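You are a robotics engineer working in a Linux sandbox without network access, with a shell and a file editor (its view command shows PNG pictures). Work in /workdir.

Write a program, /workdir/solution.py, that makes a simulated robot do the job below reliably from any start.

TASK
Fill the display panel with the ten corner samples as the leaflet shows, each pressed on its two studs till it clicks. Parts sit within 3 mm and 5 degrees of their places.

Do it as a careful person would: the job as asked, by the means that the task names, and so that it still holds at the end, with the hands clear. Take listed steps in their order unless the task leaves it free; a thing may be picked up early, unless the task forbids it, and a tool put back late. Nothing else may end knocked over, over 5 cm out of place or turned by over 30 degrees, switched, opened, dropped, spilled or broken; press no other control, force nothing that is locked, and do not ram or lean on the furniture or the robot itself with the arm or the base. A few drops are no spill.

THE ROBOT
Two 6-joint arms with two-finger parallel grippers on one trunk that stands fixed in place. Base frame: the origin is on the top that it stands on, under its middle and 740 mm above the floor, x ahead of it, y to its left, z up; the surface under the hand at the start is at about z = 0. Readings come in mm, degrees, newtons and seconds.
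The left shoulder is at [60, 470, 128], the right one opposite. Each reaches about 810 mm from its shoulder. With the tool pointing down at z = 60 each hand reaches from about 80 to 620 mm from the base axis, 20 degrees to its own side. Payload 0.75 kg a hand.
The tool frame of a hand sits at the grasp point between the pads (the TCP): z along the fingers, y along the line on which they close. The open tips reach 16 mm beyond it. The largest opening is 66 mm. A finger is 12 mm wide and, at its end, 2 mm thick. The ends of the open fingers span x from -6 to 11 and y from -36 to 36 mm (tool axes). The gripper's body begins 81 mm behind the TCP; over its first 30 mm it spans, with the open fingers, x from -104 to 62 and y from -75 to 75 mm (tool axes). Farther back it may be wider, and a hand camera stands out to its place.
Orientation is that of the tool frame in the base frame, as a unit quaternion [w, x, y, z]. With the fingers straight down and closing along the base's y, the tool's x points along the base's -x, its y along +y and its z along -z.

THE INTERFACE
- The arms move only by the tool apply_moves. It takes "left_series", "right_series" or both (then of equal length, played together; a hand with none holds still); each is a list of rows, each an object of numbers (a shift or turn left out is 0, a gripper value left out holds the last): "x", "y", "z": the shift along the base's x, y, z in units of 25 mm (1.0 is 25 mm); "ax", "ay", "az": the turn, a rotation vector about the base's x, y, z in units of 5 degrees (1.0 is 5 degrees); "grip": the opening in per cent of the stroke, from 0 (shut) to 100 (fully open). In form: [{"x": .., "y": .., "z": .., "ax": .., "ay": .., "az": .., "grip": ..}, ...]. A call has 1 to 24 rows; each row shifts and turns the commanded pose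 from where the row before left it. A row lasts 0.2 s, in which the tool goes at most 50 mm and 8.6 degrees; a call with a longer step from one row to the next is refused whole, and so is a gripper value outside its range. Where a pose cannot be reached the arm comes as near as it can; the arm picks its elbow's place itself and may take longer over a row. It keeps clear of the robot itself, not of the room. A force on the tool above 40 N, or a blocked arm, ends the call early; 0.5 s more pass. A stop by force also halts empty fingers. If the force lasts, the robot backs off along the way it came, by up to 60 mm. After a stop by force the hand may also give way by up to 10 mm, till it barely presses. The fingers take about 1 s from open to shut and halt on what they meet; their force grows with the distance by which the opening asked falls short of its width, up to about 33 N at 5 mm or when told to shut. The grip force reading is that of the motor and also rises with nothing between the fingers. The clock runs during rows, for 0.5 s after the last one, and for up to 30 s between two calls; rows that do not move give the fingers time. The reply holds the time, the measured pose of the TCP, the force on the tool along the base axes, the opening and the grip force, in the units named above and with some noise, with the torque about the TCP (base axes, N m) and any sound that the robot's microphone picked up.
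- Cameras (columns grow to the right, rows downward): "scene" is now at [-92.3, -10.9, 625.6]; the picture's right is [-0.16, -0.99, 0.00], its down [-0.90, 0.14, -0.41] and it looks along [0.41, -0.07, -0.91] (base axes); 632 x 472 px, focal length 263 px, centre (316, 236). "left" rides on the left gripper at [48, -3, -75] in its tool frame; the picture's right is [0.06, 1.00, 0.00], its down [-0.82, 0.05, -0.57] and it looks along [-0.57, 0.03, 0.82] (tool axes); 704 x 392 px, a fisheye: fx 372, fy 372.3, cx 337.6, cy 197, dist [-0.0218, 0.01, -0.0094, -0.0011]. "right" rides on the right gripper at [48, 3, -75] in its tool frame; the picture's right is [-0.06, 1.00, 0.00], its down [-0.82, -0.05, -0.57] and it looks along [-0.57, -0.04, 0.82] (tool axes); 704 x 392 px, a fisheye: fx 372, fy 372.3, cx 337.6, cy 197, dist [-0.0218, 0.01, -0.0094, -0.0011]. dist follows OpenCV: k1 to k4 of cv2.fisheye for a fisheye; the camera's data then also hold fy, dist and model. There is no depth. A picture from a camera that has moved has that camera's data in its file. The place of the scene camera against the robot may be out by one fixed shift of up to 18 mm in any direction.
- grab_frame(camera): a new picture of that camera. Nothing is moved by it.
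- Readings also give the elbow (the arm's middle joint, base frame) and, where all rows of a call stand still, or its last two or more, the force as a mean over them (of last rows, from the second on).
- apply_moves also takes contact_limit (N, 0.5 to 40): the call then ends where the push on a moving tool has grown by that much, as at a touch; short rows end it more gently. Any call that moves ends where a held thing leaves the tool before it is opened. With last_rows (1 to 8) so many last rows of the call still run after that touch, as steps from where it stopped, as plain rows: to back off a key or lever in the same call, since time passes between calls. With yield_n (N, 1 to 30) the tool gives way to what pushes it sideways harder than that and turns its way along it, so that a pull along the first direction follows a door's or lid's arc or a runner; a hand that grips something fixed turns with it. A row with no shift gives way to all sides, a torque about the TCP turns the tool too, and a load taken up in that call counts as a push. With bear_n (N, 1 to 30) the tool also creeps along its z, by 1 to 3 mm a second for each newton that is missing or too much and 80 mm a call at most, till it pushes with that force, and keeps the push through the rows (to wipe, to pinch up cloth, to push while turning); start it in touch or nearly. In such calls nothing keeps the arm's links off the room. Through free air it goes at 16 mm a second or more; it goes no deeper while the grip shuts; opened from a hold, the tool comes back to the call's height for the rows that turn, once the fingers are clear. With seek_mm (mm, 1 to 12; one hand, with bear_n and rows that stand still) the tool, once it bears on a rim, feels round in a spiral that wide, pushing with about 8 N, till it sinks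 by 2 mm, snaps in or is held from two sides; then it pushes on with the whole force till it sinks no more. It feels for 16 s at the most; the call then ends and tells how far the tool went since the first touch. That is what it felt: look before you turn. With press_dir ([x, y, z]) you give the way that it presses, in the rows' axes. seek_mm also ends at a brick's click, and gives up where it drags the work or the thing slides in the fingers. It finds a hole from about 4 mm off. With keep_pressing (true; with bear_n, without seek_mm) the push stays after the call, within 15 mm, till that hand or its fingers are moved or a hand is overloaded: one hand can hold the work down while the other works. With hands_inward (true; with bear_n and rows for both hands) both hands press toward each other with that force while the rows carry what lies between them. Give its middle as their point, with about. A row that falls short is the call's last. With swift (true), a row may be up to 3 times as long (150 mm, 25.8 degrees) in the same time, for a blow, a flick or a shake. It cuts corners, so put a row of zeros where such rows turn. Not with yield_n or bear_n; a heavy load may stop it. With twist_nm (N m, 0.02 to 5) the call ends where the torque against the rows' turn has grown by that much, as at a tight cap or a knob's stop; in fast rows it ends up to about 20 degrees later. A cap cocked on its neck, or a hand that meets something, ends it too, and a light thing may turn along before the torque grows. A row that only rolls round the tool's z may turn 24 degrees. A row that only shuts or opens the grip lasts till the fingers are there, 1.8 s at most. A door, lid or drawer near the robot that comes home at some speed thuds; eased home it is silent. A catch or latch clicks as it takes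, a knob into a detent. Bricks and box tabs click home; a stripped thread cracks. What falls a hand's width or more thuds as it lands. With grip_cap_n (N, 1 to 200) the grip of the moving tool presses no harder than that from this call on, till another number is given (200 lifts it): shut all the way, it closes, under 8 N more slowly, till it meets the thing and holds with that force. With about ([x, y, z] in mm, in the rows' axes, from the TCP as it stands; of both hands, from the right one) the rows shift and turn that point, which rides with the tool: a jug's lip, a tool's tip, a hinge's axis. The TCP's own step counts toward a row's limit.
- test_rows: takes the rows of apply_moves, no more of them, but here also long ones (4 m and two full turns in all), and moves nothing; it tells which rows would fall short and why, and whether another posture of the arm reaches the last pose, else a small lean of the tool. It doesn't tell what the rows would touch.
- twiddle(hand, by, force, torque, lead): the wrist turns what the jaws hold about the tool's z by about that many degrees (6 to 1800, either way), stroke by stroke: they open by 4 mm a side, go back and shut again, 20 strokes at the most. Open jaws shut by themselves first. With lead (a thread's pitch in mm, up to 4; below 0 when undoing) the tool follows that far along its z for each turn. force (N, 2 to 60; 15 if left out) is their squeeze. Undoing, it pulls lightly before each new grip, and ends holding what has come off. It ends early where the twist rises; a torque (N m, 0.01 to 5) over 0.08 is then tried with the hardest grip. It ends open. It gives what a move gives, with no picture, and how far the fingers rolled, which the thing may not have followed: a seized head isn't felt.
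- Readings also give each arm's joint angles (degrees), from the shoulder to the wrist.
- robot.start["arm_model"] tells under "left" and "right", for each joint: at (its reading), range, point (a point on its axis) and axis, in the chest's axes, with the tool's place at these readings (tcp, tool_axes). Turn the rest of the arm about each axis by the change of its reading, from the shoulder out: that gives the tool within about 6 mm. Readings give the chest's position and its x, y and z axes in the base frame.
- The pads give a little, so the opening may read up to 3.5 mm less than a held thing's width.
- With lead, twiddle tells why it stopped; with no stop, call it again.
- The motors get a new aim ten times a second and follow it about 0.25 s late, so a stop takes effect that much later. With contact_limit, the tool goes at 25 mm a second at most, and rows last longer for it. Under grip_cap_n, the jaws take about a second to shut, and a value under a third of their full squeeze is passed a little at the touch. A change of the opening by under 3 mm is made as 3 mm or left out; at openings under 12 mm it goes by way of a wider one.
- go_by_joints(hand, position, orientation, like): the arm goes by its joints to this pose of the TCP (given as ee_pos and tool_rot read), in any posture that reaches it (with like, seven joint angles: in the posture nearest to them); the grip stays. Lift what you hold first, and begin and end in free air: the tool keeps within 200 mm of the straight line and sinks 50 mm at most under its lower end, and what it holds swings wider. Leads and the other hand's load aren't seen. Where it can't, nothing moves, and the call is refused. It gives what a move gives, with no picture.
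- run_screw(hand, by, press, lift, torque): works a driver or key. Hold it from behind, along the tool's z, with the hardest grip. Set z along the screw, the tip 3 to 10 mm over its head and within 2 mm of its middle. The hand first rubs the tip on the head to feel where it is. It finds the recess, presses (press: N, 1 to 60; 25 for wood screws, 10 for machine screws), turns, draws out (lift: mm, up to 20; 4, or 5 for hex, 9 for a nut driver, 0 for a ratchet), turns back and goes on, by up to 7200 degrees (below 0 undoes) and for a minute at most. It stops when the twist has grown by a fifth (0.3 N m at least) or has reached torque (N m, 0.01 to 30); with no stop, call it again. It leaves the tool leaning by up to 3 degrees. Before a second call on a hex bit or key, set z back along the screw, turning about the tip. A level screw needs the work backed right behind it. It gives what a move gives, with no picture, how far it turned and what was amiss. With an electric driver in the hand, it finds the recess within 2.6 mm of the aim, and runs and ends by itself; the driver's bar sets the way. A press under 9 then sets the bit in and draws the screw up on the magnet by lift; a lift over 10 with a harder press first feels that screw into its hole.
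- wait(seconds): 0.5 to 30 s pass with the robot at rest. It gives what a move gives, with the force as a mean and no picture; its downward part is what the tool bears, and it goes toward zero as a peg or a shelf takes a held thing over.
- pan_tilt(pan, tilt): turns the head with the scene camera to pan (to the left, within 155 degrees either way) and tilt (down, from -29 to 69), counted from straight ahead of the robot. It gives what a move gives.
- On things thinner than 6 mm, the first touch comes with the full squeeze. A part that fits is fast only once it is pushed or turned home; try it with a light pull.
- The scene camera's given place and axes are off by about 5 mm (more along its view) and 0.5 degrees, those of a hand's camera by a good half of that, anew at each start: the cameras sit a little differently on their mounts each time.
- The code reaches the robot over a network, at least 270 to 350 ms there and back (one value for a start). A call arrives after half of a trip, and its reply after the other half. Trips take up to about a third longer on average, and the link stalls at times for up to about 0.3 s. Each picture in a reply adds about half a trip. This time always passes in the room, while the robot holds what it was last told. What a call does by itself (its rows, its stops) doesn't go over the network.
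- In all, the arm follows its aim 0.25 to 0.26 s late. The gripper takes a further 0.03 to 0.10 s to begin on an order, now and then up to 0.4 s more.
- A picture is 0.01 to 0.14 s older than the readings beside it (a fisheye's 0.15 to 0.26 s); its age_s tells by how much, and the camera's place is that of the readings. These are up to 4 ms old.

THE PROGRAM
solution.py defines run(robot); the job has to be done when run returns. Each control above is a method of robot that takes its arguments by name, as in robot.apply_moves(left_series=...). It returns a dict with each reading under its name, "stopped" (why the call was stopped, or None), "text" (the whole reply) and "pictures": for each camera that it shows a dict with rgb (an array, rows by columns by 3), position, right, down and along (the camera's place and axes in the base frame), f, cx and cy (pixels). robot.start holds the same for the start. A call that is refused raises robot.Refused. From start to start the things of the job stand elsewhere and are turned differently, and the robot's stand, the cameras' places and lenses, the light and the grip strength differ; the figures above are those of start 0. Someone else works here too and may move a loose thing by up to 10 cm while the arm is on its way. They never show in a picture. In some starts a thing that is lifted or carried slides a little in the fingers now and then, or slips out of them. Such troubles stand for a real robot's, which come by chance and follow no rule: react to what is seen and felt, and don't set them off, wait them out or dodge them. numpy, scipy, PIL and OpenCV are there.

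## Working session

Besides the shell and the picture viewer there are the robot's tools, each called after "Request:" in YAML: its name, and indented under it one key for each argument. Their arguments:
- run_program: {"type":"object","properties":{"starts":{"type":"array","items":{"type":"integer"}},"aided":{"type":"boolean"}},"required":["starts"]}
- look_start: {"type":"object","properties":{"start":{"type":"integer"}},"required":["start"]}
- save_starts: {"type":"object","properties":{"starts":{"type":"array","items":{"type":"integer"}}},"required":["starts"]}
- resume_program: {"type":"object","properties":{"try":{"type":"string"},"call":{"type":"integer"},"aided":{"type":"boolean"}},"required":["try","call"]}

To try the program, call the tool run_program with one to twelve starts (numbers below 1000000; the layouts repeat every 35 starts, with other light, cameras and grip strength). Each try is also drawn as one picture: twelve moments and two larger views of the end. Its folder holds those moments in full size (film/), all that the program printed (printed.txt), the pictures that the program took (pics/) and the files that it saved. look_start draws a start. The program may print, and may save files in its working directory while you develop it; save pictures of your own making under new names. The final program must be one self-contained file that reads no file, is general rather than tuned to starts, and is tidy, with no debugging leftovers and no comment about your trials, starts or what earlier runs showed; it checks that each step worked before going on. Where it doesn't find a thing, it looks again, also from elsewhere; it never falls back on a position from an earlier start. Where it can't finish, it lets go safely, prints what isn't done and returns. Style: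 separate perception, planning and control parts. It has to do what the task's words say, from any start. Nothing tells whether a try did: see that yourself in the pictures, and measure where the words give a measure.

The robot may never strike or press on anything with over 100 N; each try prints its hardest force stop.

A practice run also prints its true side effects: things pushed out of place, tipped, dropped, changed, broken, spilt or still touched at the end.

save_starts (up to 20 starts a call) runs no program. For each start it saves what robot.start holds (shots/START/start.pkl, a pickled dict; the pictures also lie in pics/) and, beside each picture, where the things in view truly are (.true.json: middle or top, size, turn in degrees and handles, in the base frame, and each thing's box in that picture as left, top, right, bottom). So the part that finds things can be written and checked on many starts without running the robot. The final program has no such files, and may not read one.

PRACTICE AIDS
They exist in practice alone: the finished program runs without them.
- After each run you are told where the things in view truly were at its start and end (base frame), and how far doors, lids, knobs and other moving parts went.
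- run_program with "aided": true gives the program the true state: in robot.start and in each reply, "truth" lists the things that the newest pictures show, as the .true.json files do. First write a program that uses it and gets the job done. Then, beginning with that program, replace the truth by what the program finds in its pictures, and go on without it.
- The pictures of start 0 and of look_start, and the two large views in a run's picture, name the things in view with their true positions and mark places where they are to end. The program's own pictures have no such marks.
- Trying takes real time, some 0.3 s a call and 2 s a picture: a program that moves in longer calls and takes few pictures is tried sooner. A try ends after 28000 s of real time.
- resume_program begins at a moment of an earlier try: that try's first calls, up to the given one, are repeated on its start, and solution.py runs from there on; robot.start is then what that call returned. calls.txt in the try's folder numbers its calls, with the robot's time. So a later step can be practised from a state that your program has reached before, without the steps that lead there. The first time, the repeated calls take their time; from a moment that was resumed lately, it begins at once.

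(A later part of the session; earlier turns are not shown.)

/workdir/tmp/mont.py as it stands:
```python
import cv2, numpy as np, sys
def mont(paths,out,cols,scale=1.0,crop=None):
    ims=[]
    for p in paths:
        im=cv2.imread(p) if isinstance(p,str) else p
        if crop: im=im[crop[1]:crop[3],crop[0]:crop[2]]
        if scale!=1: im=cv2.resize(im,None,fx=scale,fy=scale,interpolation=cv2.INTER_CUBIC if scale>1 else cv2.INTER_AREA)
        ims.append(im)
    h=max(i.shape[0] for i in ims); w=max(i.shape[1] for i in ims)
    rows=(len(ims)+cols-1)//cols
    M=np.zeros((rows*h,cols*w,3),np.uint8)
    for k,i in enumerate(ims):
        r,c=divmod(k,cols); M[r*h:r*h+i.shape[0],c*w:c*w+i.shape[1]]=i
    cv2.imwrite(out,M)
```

```bash
cd /workdir/runs/004_start0; ls . pics film; cat calls.txt | cut -c1-200 | head -30; cut -c1-420 printed.txt | sed 's/array//g'
```

```text
.:
calls.txt
film
film.png
log.pkl
pics
printed.txt
solution.py

film:
00_0s.png
01_6s.png
02_6s.png
03_8s.png
04_13s.png
05_13s.png
06_18s.png
07_18s.png
08_25s.png
09_30s.png
10_30s.png
11_31s.png

pics:
000_left.json
000_left.png
000_right.json
000_right.png
000_scene.json
000_scene.png
006_scene.json
006_scene.png
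1 1.9 s apply_moves
2 4.1 s apply_moves
3 6.0 s wait
4 7.5 s pan_tilt
5 7.9 s grab_frame
6 9.1 s apply_moves
7 10.2 s apply_moves
8 11.2 s apply_moves
9 12.2 s apply_moves
10 13.3 s apply_moves
11 14.3 s apply_moves
12 15.3 s apply_moves
13 16.4 s apply_moves
14 17.4 s apply_moves
15 18.5 s apply_moves
16 19.5 s apply_moves
17 22.0 s apply_moves
18 23.1 s apply_moves
19 24.6 s apply_moves
20 26.6 s apply_moves
21 28.8 s apply_moves
22 30.3 s apply_moves
23 30.7 s test_rows
/workdir/runs/004_start0 3.13.15 (main, Aug  5 2026, 12:25:43) [GCC 15.3.0] ['Refused', 'start']
[{'name': 'gold corner sample', 'centre': [452.0, 347.0, 19.0], 'size': [107.0, 70.0, 20.0], 'yaw': 98.0, 'tilt': 0, 'foot_top_z': [9.0, 29.0]}, {'name': 'black corner sample', 'centre': [464.0, 210.0, 18.0], 'size': [107.0, 66.0, 18.0], 'yaw': -89.0, 'tilt': 0, 'foot_top_z': [9.0, 27.0]}, {'name': 'red corner sample', 'centre': [358.0, -240.0, 18.0], 'size': [107.0, 68.0, 18.0], 'yaw': -77.0, 'tilt': 0, 'foot_top_z'
left[250, 330, 250] 1.9 None [] [([253.2, 327.4, 255.0], ([-0.3, -0.1,  0.2]), [2.6, -1.5, 0.6]), ([326.1, -135.4, 256.7], ([-0.6,  0.5,  0.3]), [-0.3, -0.5, -1.6])]
   real 2.788278102874756
t: 1.9
left_ee_pos: [253.2, 327.4, 255.0]
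left_tool_rot: [0.001, -0.002, 1.0, -0.003]
left_contact_force: [2.6, -1.5, 0.6]
left_torque: [-0.1, -0.14, 0.0]
left_width: 66.1
left_gripper_force: 0.1
left_joint angles: [36.3, -22.5, 0.0, 107.4, 0.2, 94.9, 36.5]
left_elbow: [12.1, 505.0, 428.2]
right_ee_pos: [326.1, -135.4, 256.7]
right_tool_rot: [-0.004, -0.003, 1.0, -0.005]
right_contact_force: [-0.3, -0.5, -1.6]
right_torque: [0.06, -0.05, -0.01]
right_width: 66.1
right_gripper_force: 0.2
right_joint angles: [51.5, 15.0, 0.0, 64.6, 0.1, 101.3, 51.2]
right_elbow: [144.1, -364.0, 402.0]
left joints allow a turn about the tool's z of: [210.0, -130.0]
chest position: [0.0, -0.0, 128.1]
chest axes: [[1.0, 0.0, 0.0], [0.0, 1.0, 0.0], [0.0, 0.0, 1.0]]
head pan, tilt: [-9.2, 65.7]
['stopped', 'text', 't', 'left_ee_pos', 'left_tool_rot', 'left_contact_force', 'left_torque', 'left_width', 'left_gripper_force', 'left_joint angles', 'left_elbow', 'right_ee_pos', 'right_tool_rot', 'right_contact_force', 'right_torque', 'right_width', 'right_gripper_force', 'right_joint angles', 'right_elbow', "left joints allow a turn about the tool's z of", 'chest position', 'chest axes', 'head pan, tilt', 'truth'
right[250, -330, 250] 4.1 None [] [([251.9, 328.0, 254.3], ([-0.2,  0. ,  0.1]), [2.4, -2.4, 1.5]), ([250.1, -327.3, 253.6], ([ 0.3, -0.2,  0. ]), [2.6, 2.4, 0.1])]
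   real 3.611858367919922
wait 6.0 None [] [([251.2, 328.5, 254.6], ([-0.3,  0. ,  0.1]), [2.8, -1.9, 2.0]), ([249.9, -327.5, 253.4], ([ 0.3, -0.1,  0. ]), [2.6, 2.0, 0.7])]
pt 7.5 None [] [([251.0, 328.6, 254.5], ([-0.3,  0. ,  0.1]), [1.9, -1.5, 1.7]), ([250.1, -327.9, 253.6], ([ 0.3, -0.1,  0. ]), [2.0, 1.3, 1.7])]
1.6614503860473633 ['stopped', 'text', 'taken', 'truth', 'pictures'] taken
zero 9.1 None [] [([250.9, 328.7, 254.4], ([-0.3,  0. ,  0.1]), [2.9, -1.9, 2.0]), ([250.0, -328.0, 253.4], ([ 0.3, -0.1,  0. ]), [2.0, 1.7, 1.2])]
zero 10.2 None [] [([250.9, 328.8, 254.4], ([-0.3,  0. ,  0.1]), [2.6, -1.9, 0.8]), ([249.9, -328.1, 253.3], ([ 0.2, -0.1,  0. ]), [2.4, 1.6, 1.5])]
zero 11.2 None [] [([250.8, 328.8, 254.3], ([-0.3,  0. ,  0.1]), [1.8, -1.3, -0.2]), ([249.8, -328.2, 253.3], ([ 0.2, -0.1,  0. ]), [0.8, 1.0, 0.6])]
y+1 12.2 None [] [([250.8, 328.9, 254.3], ([-0.2,  0. ,  0.1]), [2.4, -1.8, 0.9]), ([249.8, -328.3, 253.2], ([ 0.2, -0.1,  0. ]), [1.0, 0.1, 0.4])]
y+1 13.3 None [] [([250.7, 328.9, 254.3], ([-0.2,  0. ,  0.1]), [2.6, -0.7, 1.1]), ([249.7, -328.3, 253.2], ([ 0.2, -0.1,  0. ]), [0.8, 0.3, -0.1])]
y+1 14.3 None [] [([250.6, 328.9, 254.0], ([-0.3,  0. ,  0.1]), [1.9, -1.0, 0.7]), ([249.4, -327.9, 253.1], ([ 0.2, -0.1, -0.1]), [1.1, -0.1, -0.3])]
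y+1 15.3 None [] [([250.6, 329.0, 253.9], ([-0.3,  0. ,  0.1]), [2.5, -0.9, 0.2]), ([248.7, -326.8, 253.1], ([ 0.2, -0.1, -0.1]), [-1.2, 0.0, -1.3])]
y-1 16.4 None [] [([250.6, 329.0, 253.9], ([-0.3,  0. ,  0.1]), [2.1, -0.9, 0.5]), ([248.7, -326.8, 253.1], ([ 0.2, -0.1, -0.1]), [-0.4, -0.6, -0.5])]
y-1 17.4 None [] [([250.5, 329.0, 253.9], ([-0.3,  0. ,  0.1]), [1.8, -0.9, 0.1]), ([249.0, -327.2, 253.2], ([ 0.2, -0.1,  0. ]), [-0.7, 0.8, -0.3])]
y-1 18.5 None [] [([250.5, 329.1, 253.9], ([-0.3,  0. ,  0.1]), [2.1, -1.2, 0.3]), ([249.8, -328.0, 253.2], ([ 0.2, -0.1,  0. ]), [0.9, 0.3, -0.2])]
y-1 19.5 None [] [([250.4, 329.1, 253.9], ([-0.3,  0. ,  0.1]), [1.6, -1.0, -0.1]), ([249.8, -328.7, 253.2], ([ 0.2, -0.1,  0. ]), [1.2, 1.9, 0.2])]
right[300, -60, 150] 22.0 None [] [([250.4, 329.1, 253.9], ([-0.3, -0.1,  0.1]), [1.0, -2.4, -0.3]), ([297.2, -65.2, 146.7], ([-0.2, -0.1,  0.1]), [-3.6, -4.7, -0.7])]
   real 3.6715316772460938
right[300, -60, 150] 23.1 None [] [([250.3, 329.2, 253.9], ([-0.3, -0.1,  0.1]), [1.7, -1.2, 2.1]), ([300.5, -59.2, 150.3], ([-0.1, -0.1, -0. ]), [-2.7, -3.7, -1.7])]
   real 1.5582666397094727
right[300, -60, 60] 24.6 None [] [([250.3, 329.2, 254.0], ([-0.3, -0.1,  0.1]), [0.4, 0.0, -0.4]), ([301.3, -58.9, 64.9], ([ 0.3, -0.3,  0. ]), [-0.1, 0.1, 1.7])]
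   real 2.2700140476226807
right[300, -60, 60] 26.6 None [] [([250.3, 329.2, 254.0], ([-0.3, -0.1,  0.1]), [0.9, -0.7, 0.1]), ([298.8, -60.5, 57.1], ([-0. ,  1.1, 44.5]), [-1.1, -2.9, 0.3])]
   real 3.735936403274536
right[400, -60, 130] 28.8 None [] [([250.2, 329.3, 254.0], ([-0.3, -0.1,  0.1]), [0.8, -0.6, 1.0]), ([398.5, -59.6, 126.2], ([ -0.7, -19.9,   0.5]), [-3.2, -4.7, -0.7])]
   real 3.478440284729004
right[480, -100, 130] 30.3 None [] [([250.2, 329.3, 254.0], ([-0.3, -0.1,  0.1]), [0.8, -0.5, 0.1]), ([481.8, -99.4, 129.5], ([ -0.1, -29.9,  -0.2]), [1.6, 1.5, 1.6])]
   real 2.0344791412353516
{'stopped': None, 'text': 'right hand would fall short: row 1 (row 1: the arm is stretched; short by 77.0 mm and 0.0 degrees; no clear posture reaches the last pose from here)', 'right hand would fall short': 'row 1 (row 1: the arm is stretched; short by 77.0 mm and 0.0 degrees; no clear posture reaches the last pose from here)', 'truth': [{'name': 'gold corner sample', 'centre': [452.0, 347.0, 19.0], 'size': [107.0,
```

```bash
mkdir -p /workdir/dev; cd /workdir; cat > dev/xlib.py <<'E'
import numpy as np, time, pickle, os, sys
from scipy.spatial.transform import Rotation as Rot
def quat(q): return Rot.from_quat([q[1],q[2],q[3],q[0]]).as_matrix()
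def down(yaw,lean=0):
    return Rot.from_euler('z',yaw,degrees=True).as_matrix()@Rot.from_euler('y',180-lean,degrees=True).as_matrix()
def rows(dp,dR,grip=None,step=40,astep=8):
    rv=np.degrees(Rot.from_matrix(dR).as_rotvec())
    n=int(max(1,np.ceil(np.linalg.norm(dp)/step),np.ceil(np.linalg.norm(rv)/astep)))
    r=dict(zip('xyz',map(float,dp/n/25))); r.update(zip(('ax','ay','az'),map(float,rv/n/5)))
    if grip is not None: r['grip']=grip
    return [dict(r) for _ in range(n)]
class X:
    def __init__(s,robot):
        s.robot=robot; s.last=robot.start; s.log=[]
        if 'left_ee_pos' not in s.last: s.last=robot.wait(seconds=0.5)
        s.cmd={h:(np.array(s.last[h+'_ee_pos']),quat(s.last[h+'_tool_rot'])) for h in('left','right')}
    def show(s,r,tag,h=None):
        s.last=r; s.log.append((tag,r))
        for h in ([h] if h else ['left','right']):
            e=np.round(np.degrees(Rot.from_matrix(quat(r[h+'_tool_rot'])@s.cmd[h][1].T).as_rotvec()),1)
            extra={k:v for k,v in r.items() if not k.startswith(('left','right','chest','head')) and k not in('text','t','truth','pictures','stopped')}
            print(tag,'t',r['t'],r['stopped'] or '',r[h+'_ee_pos'],'err',np.round(r[h+'_ee_pos']-s.cmd[h][0],1),e,'F',r[h+'_contact_force'],'w',r[h+'_width'],r[h+'_gripper_force'],extra or '')
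        return r
    def go(s,h,p,R=None,grip=None,step=40,tail=0,**kw):
        p0,R0=s.cmd[h]; p=np.array(p,float); R=R0 if R is None else R
        rs=rows(p-p0,R@R0.T,grip,step)+[{}]*tail
        while len(rs)>24:
            s.robot.apply_moves(**{h+'_series':rs[:24]},**kw); rs=rs[24:]
        r=s.robot.apply_moves(**{h+'_series':rs},**kw)
        s.cmd[h]=(p,R)
        return s.show(r,f'{h}{np.round(p,1)}',h)
    def pic(s,c,tag=''):
        r=s.robot.grab_frame(camera=c); s.log.append(('pic '+c+' '+tag,dict(r,state=s.last)))
        return r['pictures'][c]
    def save(s): pickle.dump(s.log,open('log.pkl','wb'))
E
cat > solution.py <<'E'
import sys; sys.path.insert(0,'/workdir/dev')
from xlib import *
def run(robot):
    x=X(robot)
    x.go('left',[250,330,250],down(0))
    def look(h,p,R,g=None):
        x.go(h,p,R,g,tail=2); x.pic(h)
    look('right',[330,-15,200],down(0,-20))
    look('right',[360,-15,110],down(0,-20))
    look('right',[300,-60,110],down(0,0))
    look('right',[300,-60,60],down(0,0))
    look('right',[350,-60,60],down(45,0),35)
    look('right',[350,-100,60],down(45,0),35)
    look('right',[250,-100,60],down(45,0),35)
    look('right',[250,20,60],down(45,0),35)
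    look('right',[400,-100,60],down(-45,0),35)
    look('right',[300,-100,60],down(135,0),35)
    look('right',[300,-100,60],down(0,0),0)
    look('right',[450,-120,110],down(0,15),100)
    look('right',[400,-30,170],down(0,30),100)
    look('right',[350,-240,90],down(0,0),100)
    look('right',[250,-240,70],down(0,0),100)
    look('right',[450,-240,70],down(0,0),100)
    look('right',[490,-400,70],down(0,0),100)
    look('right',[250,-330,250],down(0,0),100)
    robot.pan_tilt(pan=0,tilt=50); x.pic('scene')
    look('left',[330,-15,200],down(0,-20))
    look('left',[300,30,110],down(0,0))
    look('left',[350,70,60],down(-45,0),35)
    look('left',[300,-50,60],down(-45,0),35)
    look('left',[350,210,70],down(0,0),100)
    look('left',[450,210,70],down(0,0),100)
    x.go('left',[450,250,150])
    look('left',[420,345,110],down(0,0),100)
    look('left',[280,345,110],down(0,0),100)
    x.save()
E
```

```text
(no output)
```

Request:
run_program:
  starts: [1]

```text
start 1: the program ran to its end; ended at 82 s after 57 calls; force stops 0; side effects: none; picture: runs/005_start1/film.png
truly, at the start (base frame, mm): gold corner sample middle [476.0, 343.0, 19.0], turned -24.0 degrees; black corner sample middle [464.0, 210.0, 18.0], turned -89.0 degrees; red corner sample middle [358.0, -240.0, 18.0], turned -77.0 degrees; white corner sample middle [358.0, 210.0, 18.0], turned -91.0 degrees; green corner sample middle [191.0, -245.0, 18.0], turned -117.0 degrees; blue corner sample middle [285.0, -420.0, 19.0], turned -102.0 degrees; silver corner sample middle [495.0, -398.0, 18.0], turned -43.0 degrees; brown corner sample middle [252.0, 210.0, 19.0], turned -94.0 degrees; pink corner sample middle [269.0, 360.0, 18.0], turned 160.0 degrees; orange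 corner sample middle [463.0, -240.0, 18.0], turned -76.0 degrees; display panel middle [357.0, -15.0, 20.0], turned -90.0 degrees; sample job board middle [357.0, -15.0, 5.0], turned -90.0 degrees; leaflet middle [645.0, 3.0, 133.0], turned -88.0 degrees
truly, at the end (base frame, mm): gold corner sample middle [476.0, 343.0, 19.0], turned -24.0 degrees; black corner sample middle [464.0, 210.0, 18.0], turned -89.0 degrees; red corner sample middle [358.0, -240.0, 18.0], turned -77.0 degrees; white corner sample middle [358.0, 210.0, 18.0], turned -91.0 degrees; green corner sample middle [191.0, -245.0, 18.0], turned -117.0 degrees; blue corner sample middle [285.0, -420.0, 19.0], turned -102.0 degrees; silver corner sample middle [495.0, -398.0, 18.0], turned -43.0 degrees; brown corner sample middle [252.0, 210.0, 19.0], turned -94.0 degrees; pink corner sample middle [269.0, 360.0, 18.0], turned 160.0 degrees; orange corner sample middle [463.0, -240.0, 18.0], turned -76.0 degrees; yellow shirt middle [424.0, 509.0, 36.0], its own corners (two of the hem, then the upper outer ends) [[319.0, 494.0, 6.0], [408.0, 469.0, 6.0], [493.0, 448.0, 12.0], [353.0, 565.0, 5.0]], the middle of its top edge [525.0, 559.0, 12.0], 21% lying open; shirt tray middle [422.0, 505.0, 45.0], turned -90.0 degrees; display panel middle [357.0, -15.0, 20.0], turned -90.0 degrees; sample job board middle [357.0, -15.0, 5.0], turned -90.0 degrees
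50.  20.  60.] t 21.0  [250.2, -10.1, 61.2] err [  0.2 -30.1   1.2] [ 1.9 -1.2  0. ] F [-2.8, -5.6, 0.5] w 23.0 0.0 
right[ 400. -100.   60.] t 25.1  [399.7, -128.2, 58.5] err [ -0.3 -28.2  -1.5] [-2.7 -1.7 -0.1] F [-3.2, -3.5, -0.4] w 23.0 0.1 
right[ 300. -100.   60.] t 32.3  [304.8, -127.1, 55.9] err [  4.8 -27.1  -4.1] [ 0.5  3.8 -0.2] F [2.3, 2.8, -2.0] w 23.0 0.1 
right[ 300. -100.   60.] t 37.4  [302.0, -129.8, 56.0] err [  2.  -29.8  -4. ] [-0.7 -1.9  0.1] F [-0.3, -1.4, -1.6] w 0.0 24.9 
right[ 450. -120.  110.] t 39.9  [449.6, -148.6, 109.3] err [ -0.4 -28.6  -0.7] [ 0.1 -2.   0.4] F [-3.8, -2.5, -0.7] w 65.9 0.1 
right[400. -30. 170.] t 42.2  [400.8, -55.9, 168.0] err [  0.8 -25.9  -2. ] [-0.2 -2.2  0.8] F [-2.9, -4.3, -0.9] w 65.9 0.1 
right[ 350. -240.   90.] t 45.2  [352.2, -265.8, 90.2] err [  2.2 -25.8   0.2] [-0.2 -2.2  0.1] F [3.3, 3.1, -1.5] w 65.9 0.1 
right[ 250. -240.   70.] t 47.6  [252.6, -266.8, 73.1] err [  2.6 -26.8   3.1] [-0.1 -2.3 -0.1] F [2.8, 2.6, -1.8] w 65.9 0.0 
right[ 450. -240.   70.] t 50.3  [450.3, -266.3, 71.2] err [  0.3 -26.3   1.2] [ 0.1 -2.4  0.1] F [-4.3, -1.9, -0.3] w 65.9 0.0 
right[ 490. -400.   70.] t 53.0  [489.4, -426.1, 66.7] err [ -0.6 -26.1  -3.3] [ 0.3 -1.7 -0.2] F [-1.6, -0.1, -2.8] w 65.9 0.0 
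right[ 250. -330.  250.] t 56.4  [253.3, -355.2, 252.0] err [  3.3 -25.2   2. ] [ 0.  -1.8  0. ] F [0.4, 0.1, -1.4] w 65.9 0.0 
left[330. -15. 200.] t 61.8  [320.1, 30.3, 207.4] err [-9.9 45.3  7.4] [-0.3 -3.   0.5] F [-2.2, 2.8, -1.6] w 65.9 0.0 
left[300.  30. 110.] t 64.5  [288.5, 76.5, 108.7] err [-11.5  46.5  -1.3] [ 0.5 -2.2 -0.1] F [1.5, -5.6, 0.1] w 65.9 0.0 
left[350.  70.  60.] t 67.4  [338.4, 116.9, 71.9] err [-11.6  46.9  11.9] [-2.5 -1.3  0.1] F [1.0, -0.5, 1.6] w 22.6 0.1 
left[300. -50.  60.] t 69.9  [287.4, -1.2, 67.3] err [-12.6  48.8   7.3] [-2.3 -1.1 -0.2] F [-2.0, 5.8, -0.3] w 22.6 0.0 
left[350. 210.  70.] t 73.0  [336.5, 256.9, 73.7] err [-13.5  46.9   3.7] [-0.  -1.9  0.1] F [4.4, -3.3, -0.4] w 65.9 0.0 
left[450. 210.  70.] t 75.4  [436.2, 258.2, 76.8] err [-13.8  48.2   6.8] [-0.5 -2.6  0.2] F [-3.5, 2.1, 0.0] w 65.9 0.1 
left[450. 250. 150.] t 77.4  [436.4, 296.2, 148.9] err [-13.6  46.2  -1.1] [-0.  -1.5  0.2] F [0.6, -0.1, -2.4] w 65.9 0.0 
left[420. 345. 110.] t 79.2  [407.5, 388.9, 117.0] err [-12.5  43.9   7. ] [-0.6 -1.8  0.3] F [5.4, -1.2, 1.2] w 65.9 0.1 
left[280. 345. 110.] t 81.8  [268.5, 389.7, 121.2] err [-11.5  44.7  11.2] [-0.8 -2.6  0.2] F [2.5, -0.6, -0.2] w 65.9 0.1
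```

```bash
cd /workdir/runs/005_start1; head -9 printed.txt | cut -c1-300; python3 - <<'E'
import pickle
L=pickle.load(open('log.pkl','rb'))
for t,r in L:
    if t.startswith('pic'): continue
    ex={k:v for k,v in r.items() if 'short' in k or 'joints allow' in k or 'note' in k}
    print(t,ex, r[t.split('[')[0]+'_joint angles'])
E
ls pics | wc -l
```

```text
left[250. 330. 250.] t 2.2  [251.1, 327.6, 256.6] err [ 1.1 -2.4  6.6] [-0.6 -0.3  0.3] F [2.6, -1.3, 1.6] w 65.9 0.0 
right[330. -15. 200.] t 4.1  [333.2, -39.6, 202.4] err [  3.2 -24.6   2.4] [-0.2 -2.6 -0.1] F [-2.0, -1.7, -0.7] w 65.9 0.1 
right[360. -15. 110.] t 6.7  [362.3, -39.2, 112.6] err [  2.3 -24.2   2.6] [-0.2 -2.4 -0.2] F [2.4, 2.4, 1.4] w 65.9 0.1 
right[300. -60. 110.] t 9.0  [301.9, -85.6, 103.4] err [  1.9 -25.6  -6.6] [-0.9 -1.9  0.2] F [4.3, 4.3, 1.1] w 65.9 0.0 
right[300. -60.  60.] t 11.3  [302.4, -85.7, 66.8] err [  2.4 -25.7   6.8] [ 0.5 -2.9  0.2] F [-0.1, -0.3, 0.8] w 65.9 0.0 
right[350. -60.  60.] t 14.4  [351.3, -88.4, 61.8] err [  1.3 -28.4   1.8] [ 1.9 -1.3 -0.1] F [-4.1, -3.9, -0.8] w 23.0 0.1 
right[ 350. -100.   60.] t 16.3  [351.8, -126.4, 53.2] err [  1.8 -26.4  -6.8] [ 1.2 -0.8 -0.2] F [3.2, 5.2, -1.0] w 23.0 0.0 
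right[ 250. -100.   60.] t 18.6  [252.3, -128.1, 58.1] err [  2.3 -28.1  -1.9] [ 1.2 -0.9 -0.1] F [3.2, 3.8, -0.7] w 23.0 0.1 
right[250.  20.  60.] t 21.0  [250.2, -10.1, 61.2] err [  0.2 -30.1   1.2] [ 1.9 -1.2  0. ] F [-2.8, -5.6, 0.5] w 23.0 0.0 
left[250. 330. 250.] {"left joints allow a turn about the tool's z of": [210.0, -130.0]} [36.4, -23.0, 0.0, 107.4, 0.4, 95.0, 36.7]
right[330. -15. 200.] {"right joints allow a turn about the tool's z of": [110.0, -230.0]} [52.3, 51.5, 0.0, 13.8, 16.6, 124.5, 60.5]
right[360. -15. 110.] {"right joints allow a turn about the tool's z of": [120.0, -220.0]} [49.9, 48.6, 0.0, 37.5, 13.9, 105.2, 52.3]
right[300. -60. 110.] {"right joints allow a turn about the tool's z of": [110.0, -230.0]} [58.7, 21.4, 0.0, 84.6, -2.2, 73.8, 59.0]
right[300. -60.  60.] {"right joints allow a turn about the tool's z of": [110.0, -230.0]} [58.7, 22.7, 0.0, 89.9, -2.3, 65.5, 59.4]
right[350. -60.  60.] {"right joints allow a turn about the tool's z of": [160.0, -180.0]} [52.6, 27.4, 0.0, 83.2, 0.1, 67.1, 7.6]
right[ 350. -100.   60.] {"right joints allow a turn about the tool's z of": [170.0, -180.0]} [49.5, 23.5, 0.0, 91.4, 0.3, 63.8, 4.5]
right[ 250. -100.   60.] {"right joints allow a turn about the tool's z of": [160.0, -190.0]} [60.7, 13.2, 0.0, 106.5, -0.1, 58.8, 15.7]
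right[250.  20.  60.] {"right joints allow a turn about the tool's z of": [150.0, -190.0]} [67.7, 30.9, 0.0, 77.3, -0.6, 69.6, 22.9]
right[ 400. -100.   60.] {"right joints allow a turn about the tool's z of": [80.0, -260.0]} [46.5, 30.1, 0.0, 79.4, -3.2, 71.4, 92.4]
right[ 300. -100.   60.] {"right joints allow a turn about the tool's z of": [250.0, -90.0]} [52.9, 20.2, 0.0, 96.4, 3.6, 65.4, -83.6]
right[ 300. -100.   60.] {"right joints allow a turn about the tool's z of": [110.0, -230.0]} [55.6, 18.1, 0.0, 99.6, -2.3, 61.9, 56.6]
right[ 450. -120.  110.] {"right joints allow a turn about the tool's z of": [120.0, -220.0]} [44.1, 23.0, 0.0, 82.6, -13.1, 62.6, 48.5]
right[400. -30. 170.] {"right joints allow a turn about the tool's z of": [100.0, -240.0]} [60.4, 24.4, 0.0, 73.2, -29.9, 67.9, 67.5]
right[ 350. -240.   90.] {"right joints allow a turn about the tool's z of": [140.0, -210.0]} [35.7, 4.2, 0.0, 112.1, -1.6, 62.0, 36.4]
right[ 250. -240.   70.] {"right joints allow a turn about the tool's z of": [120.0, -220.0]} [47.8, -7.2, 0.0, 129.5, -2.1, 56.3, 49.0]
right[ 450. -240.   70.] {"right joints allow a turn about the tool's z of": [140.0, -200.0]} [28.0, 19.8, 0.0, 93.7, -1.2, 64.4, 28.4]
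right[ 490. -400.   70.] {"right joints allow a turn about the tool's z of": [170.0, -180.0]} [5.7, 18.9, 0.0, 95.9, 0.3, 63.5, 5.7]
right[ 250. -330.  250.] {"right joints allow a turn about the tool's z of": [140.0, -200.0]} [31.6, -26.3, 0.0, 110.9, -1.0, 93.8, 31.5]
left[330. -15. 200.] {"left joints allow a turn about the tool's z of": [230.0, -110.0]} [54.0, 50.2, 0.0, 15.4, 16.7, 123.1, 62.5]
left[300.  30. 110.] {"left joints allow a turn about the tool's z of": [230.0, -110.0]} [60.8, 21.0, 0.0, 84.1, -2.2, 74.2, 61.3]
left[350.  70.  60.] {"left joints allow a turn about the tool's z of": [180.0, -170.0]} [51.5, 21.0, 0.0, 91.7, 0.7, 64.6, 6.3]
left[300. -50.  60.] {"left joints allow a turn about the tool's z of": [190.0, -150.0]} [64.2, 35.6, 0.0, 68.0, 0.0, 73.9, 19.1]
left[350. 210.  70.] {"left joints allow a turn about the tool's z of": [210.0, -130.0]} [38.4, 4.6, 0.0, 115.2, -1.4, 58.7, 39.1]
left[450. 210.  70.] {"left joints allow a turn about the tool's z of": [200.0, -140.0]} [29.8, 17.7, 0.0, 95.7, -1.0, 64.1, 30.4]
left[450. 250. 150.] {"left joints allow a turn about the tool's z of": [200.0, -150.0]} [25.1, 11.2, 0.0, 90.8, -0.7, 76.7, 25.5]
left[420. 345. 110.] {"left joints allow a turn about the tool's z of": [180.0, -160.0]} [13.1, 2.2, 0.0, 109.1, 0.1, 66.9, 13.3]
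left[280. 345. 110.] {"left joints allow a turn about the tool's z of": [190.0, -150.0]} [21.2, -23.9, 0.0, 134.6, -0.2, 66.6, 21.5]
60
```

```bash
cd /workdir/tmp; ls ../runs/005_start1/pics/*.png | xargs -n1 basename | tr '\n' ' '; python3 -c "
from mont import *
import glob
P=sorted(glob.glob('../runs/005_start1/pics/*right.png'))[1:]
mont([P[i] for i in (1,3,4,5,6,8,10,12)],'m1.png',2,1.0)
"
```

```text
000_left.png 000_right.png 000_scene.png 003_right.png 006_right.png 008_right.png 010_right.png 013_right.png 015_right.png 018_right.png 020_right.png 023_right.png 027_right.png 030_right.png 032_right.png 034_right.png 037_right.png 039_right.png 042_right.png 045_right.png 047_right.png 050_scene.png 052_left.png 055_left.png 057_left.png 060_left.png 062_left.png 065_left.png 068_left.png 071_left.png 
```

View /workdir/tmp/m1.png

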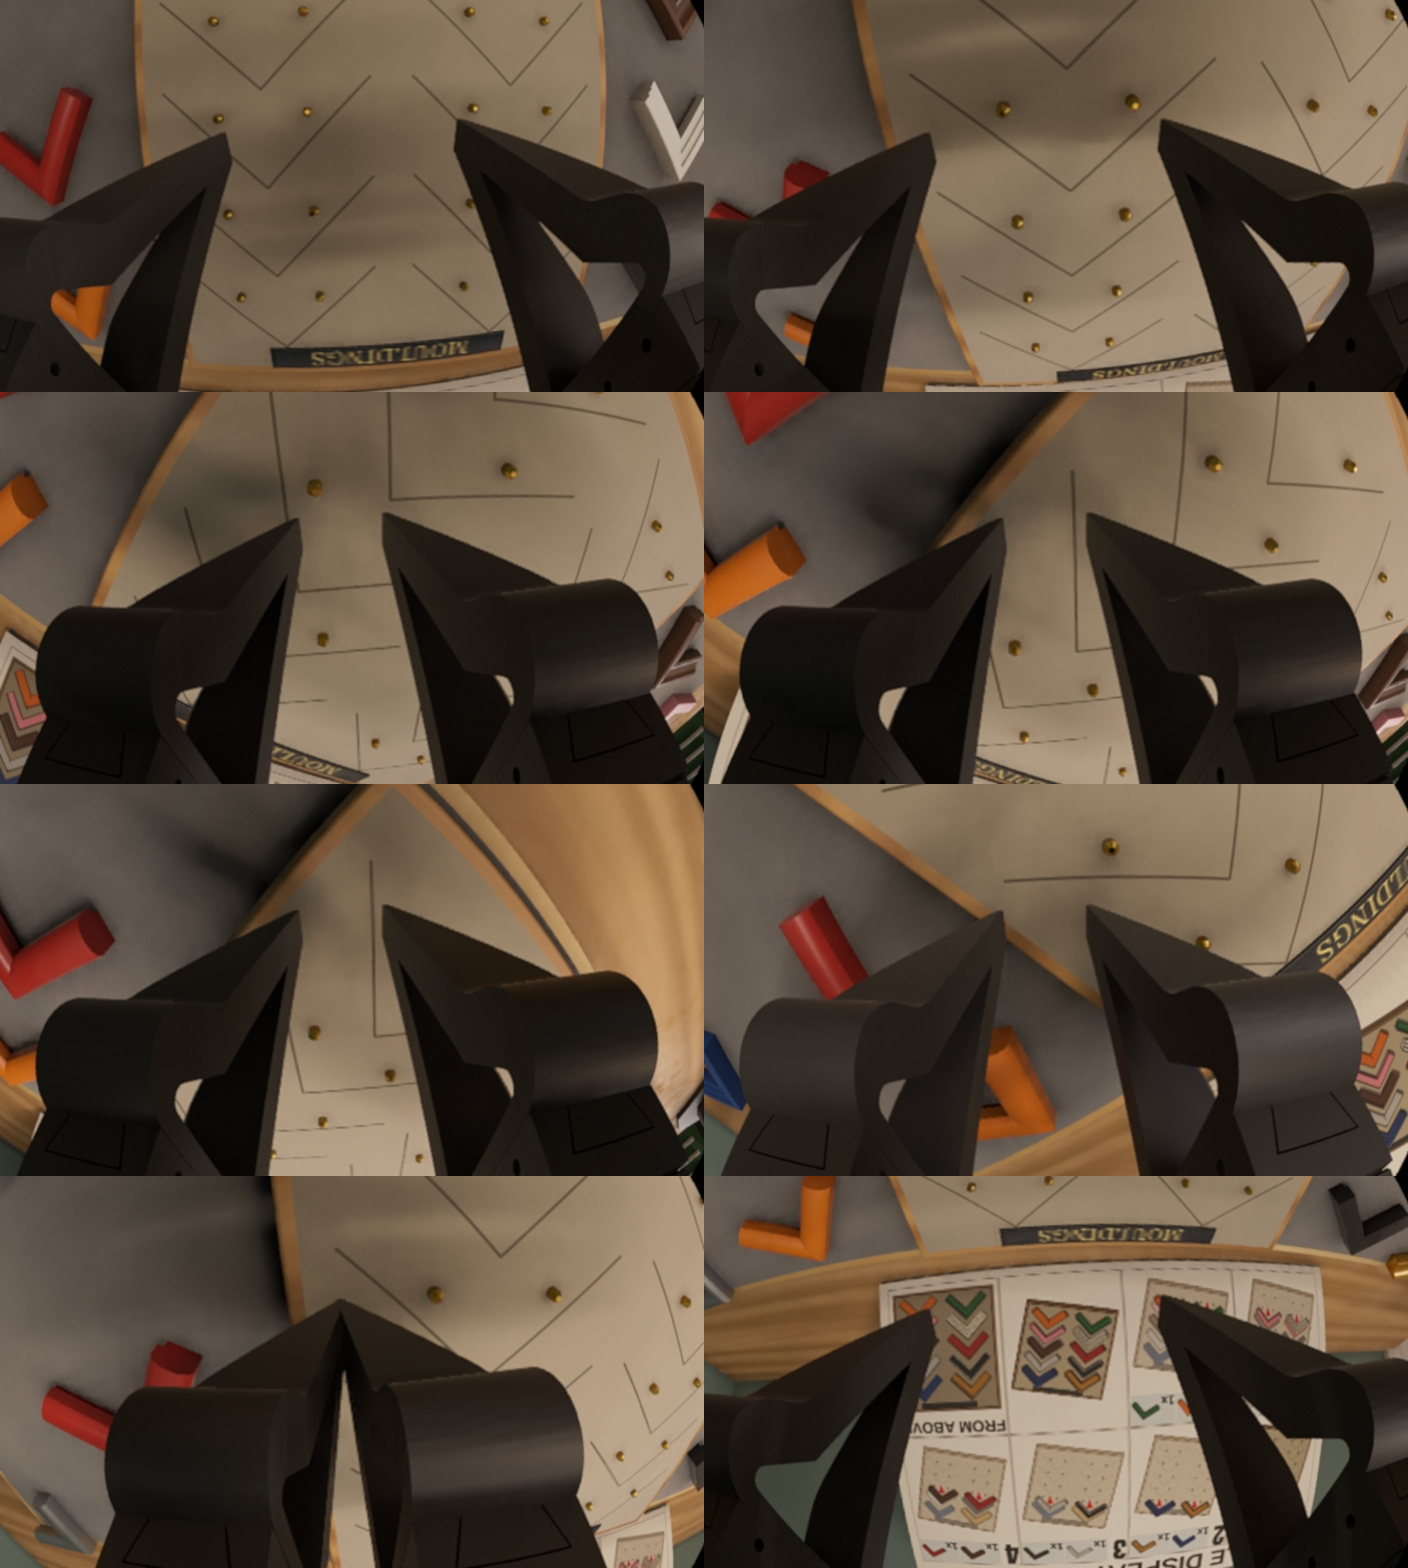

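```bash
cd /workdir/tmp; python3 -c "
from mont import *
d='../runs/005_start1/pics/'
mont([d+n+'.png' for n in ('037_right','039_right','042_right','045_right','062_left','065_left','068_left','071_left')],'m1.png',2,1.0)
"
```

```text
(no output)
```

View /workdir/tmp/m1.png

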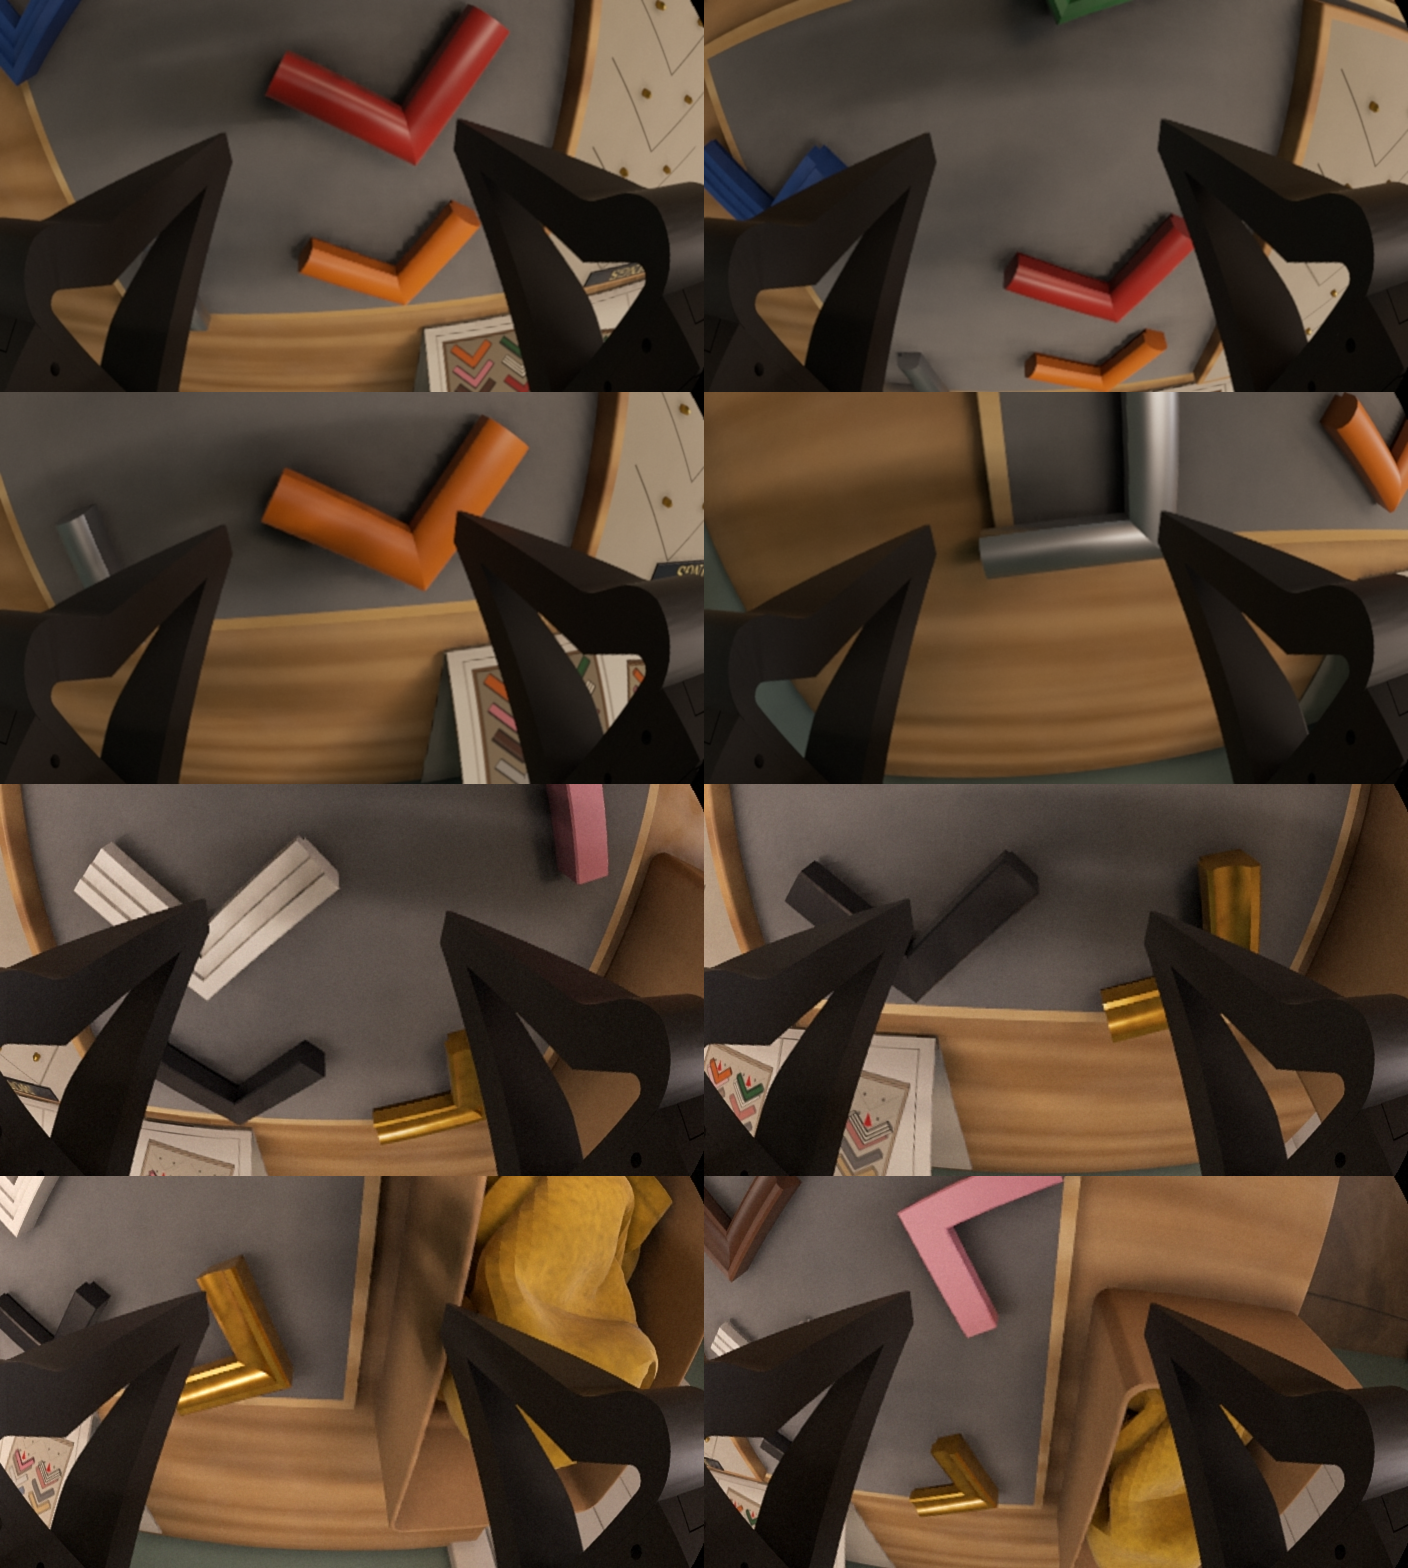

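```bash
cd /workdir; cat > dev/geo.py <<'E'
import numpy as np, cv2, pickle, json, glob
from scipy.spatial.transform import Rotation as Rot
def quat(q): return Rot.from_quat([q[1],q[2],q[3],q[0]]).as_matrix()
def T(R=np.eye(3),p=(0,0,0)):
    M=np.eye(4); M[:3,:3]=R; M[:3,3]=p; return M
def inv(M): return T(M[:3,:3].T,-M[:3,:3].T@M[:3,3])
def exp6(v): return T(Rot.from_rotvec(np.radians(v[3:])).as_matrix(),v[:3])
def log6(M): return np.r_[M[:3,3],np.degrees(Rot.from_matrix(M[:3,:3]).as_rotvec())]
def ap(M,P): return np.asarray(P)@M[:3,:3].T+M[:3,3]
def campose(p):
    R=np.array([p['right'],p['down'],p['along']]).T
    U,_,V=np.linalg.svd(R); return T(U@V,p['position'])
def proj(p,Pc):
    x,y,z=Pc[...,0],Pc[...,1],Pc[...,2]
    if 'dist' in p and p.get('model')=='fisheye':
        r=np.hypot(x,y)+1e-9; th=np.arctan2(r,z); k=p['dist']; t2=th*th
        d=th*(1+t2*(k[0]+t2*(k[1]+t2*(k[2]+t2*k[3]))))
        return np.stack([p['f']*d*x/r+p['cx'],p['fy']*d*y/r+p['cy']],-1)
    return np.stack([p['f']*x/z+p['cx'],p['f']*y/z+p['cy']],-1)
def rays(p,uv):
    a=(uv[...,0]-p['cx'])/p['f']; b=(uv[...,1]-p['cy'])/p.get('fy',p['f'])
    if p.get('model')!='fisheye': return np.stack([a,b,np.ones_like(a)],-1)
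    d=np.hypot(a,b)+1e-9; th=d.copy(); k=p['dist']
    for _ in range(8):
        t2=th*th; th=d/(1+t2*(k[0]+t2*(k[1]+t2*(k[2]+t2*k[3]))))
    return np.stack([np.sin(th)*a/d,np.sin(th)*b/d,np.cos(th)],-1)
def rectify(p,C,z,x0,x1,y0,y1,s=3,img=None):
    xs=np.arange(x1,x0,-1/s); ys=np.arange(y1,y0,-1/s)
    X,Y=np.meshgrid(xs,ys,indexing='ij')
    uv=proj(p,ap(inv(C),np.stack([X,Y,np.full_like(X,z)],-1))).astype(np.float32)
    return cv2.remap(p['rgb'] if img is None else img,uv[...,0],uv[...,1],cv2.INTER_CUBIC)
def pics(run):
    L=pickle.load(open(glob.glob(f'/workdir/runs/{run}*/log.pkl')[0],'rb')); out=[]
    for t,r in L:
        if t.startswith('pic'):
            c=t.split()[1]; out.append(dict(r['pictures'][c],cam=c,state=r['state'],truth=r.get('truth'),tag=t))
    return out
def save(n,rgb): cv2.imwrite('/workdir/tmp/'+n,np.ascontiguousarray(rgb[...,::-1]))
E
cd dev; python3 - <<'E'
from geo import *
P=pics('005')
np.set_printoptions(precision=2,suppress=True)
for i,p in enumerate(P):
    if p['cam']=='scene': continue
    s=p['state'];h=p['cam']
    tool=T(quat(s[h+'_tool_rot']),s[h+'_ee_pos'])
    if i%4==0: print(i,h,log6(inv(tool)@campose(p)),p['f'],p['cx'],p['cy'],p['dist'])
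ims=[rectify(P[i],campose(P[i]),24,190,520,-170,140,2) for i in (0,1,19)]
save('m1.png',np.hstack(ims))
E
```

```text
0 right [ 46.55   2.7  -76.4  -26.91 -28.33  90.14] 372.0 337.6 197.0 [-0.02  0.01 -0.01 -0.  ]
4 right [ 47.02   2.11 -75.52 -26.92 -28.48  90.26] 372.0 337.6 197.0 [-0.02  0.01 -0.01 -0.  ]
8 right [ 46.7    3.86 -75.82 -26.7  -28.43  90.14] 372.0 337.6 197.0 [-0.02  0.01 -0.01 -0.  ]
12 right [ 46.28   3.01 -74.94 -26.88 -28.54  90.28] 372.0 337.6 197.0 [-0.02  0.01 -0.01 -0.  ]
16 right [ 46.05   2.66 -76.   -26.87 -28.32  90.2 ] 372.0 337.6 197.0 [-0.02  0.01 -0.01 -0.  ]
20 left [ 47.92  -2.62 -73.9  -28.12 -26.3   83.62] 372.0 337.6 197.0 [-0.02  0.01 -0.01 -0.  ]
24 left [ 47.34  -2.29 -74.24 -28.06 -26.35  83.65] 372.0 337.6 197.0 [-0.02  0.01 -0.01 -0.  ]
```

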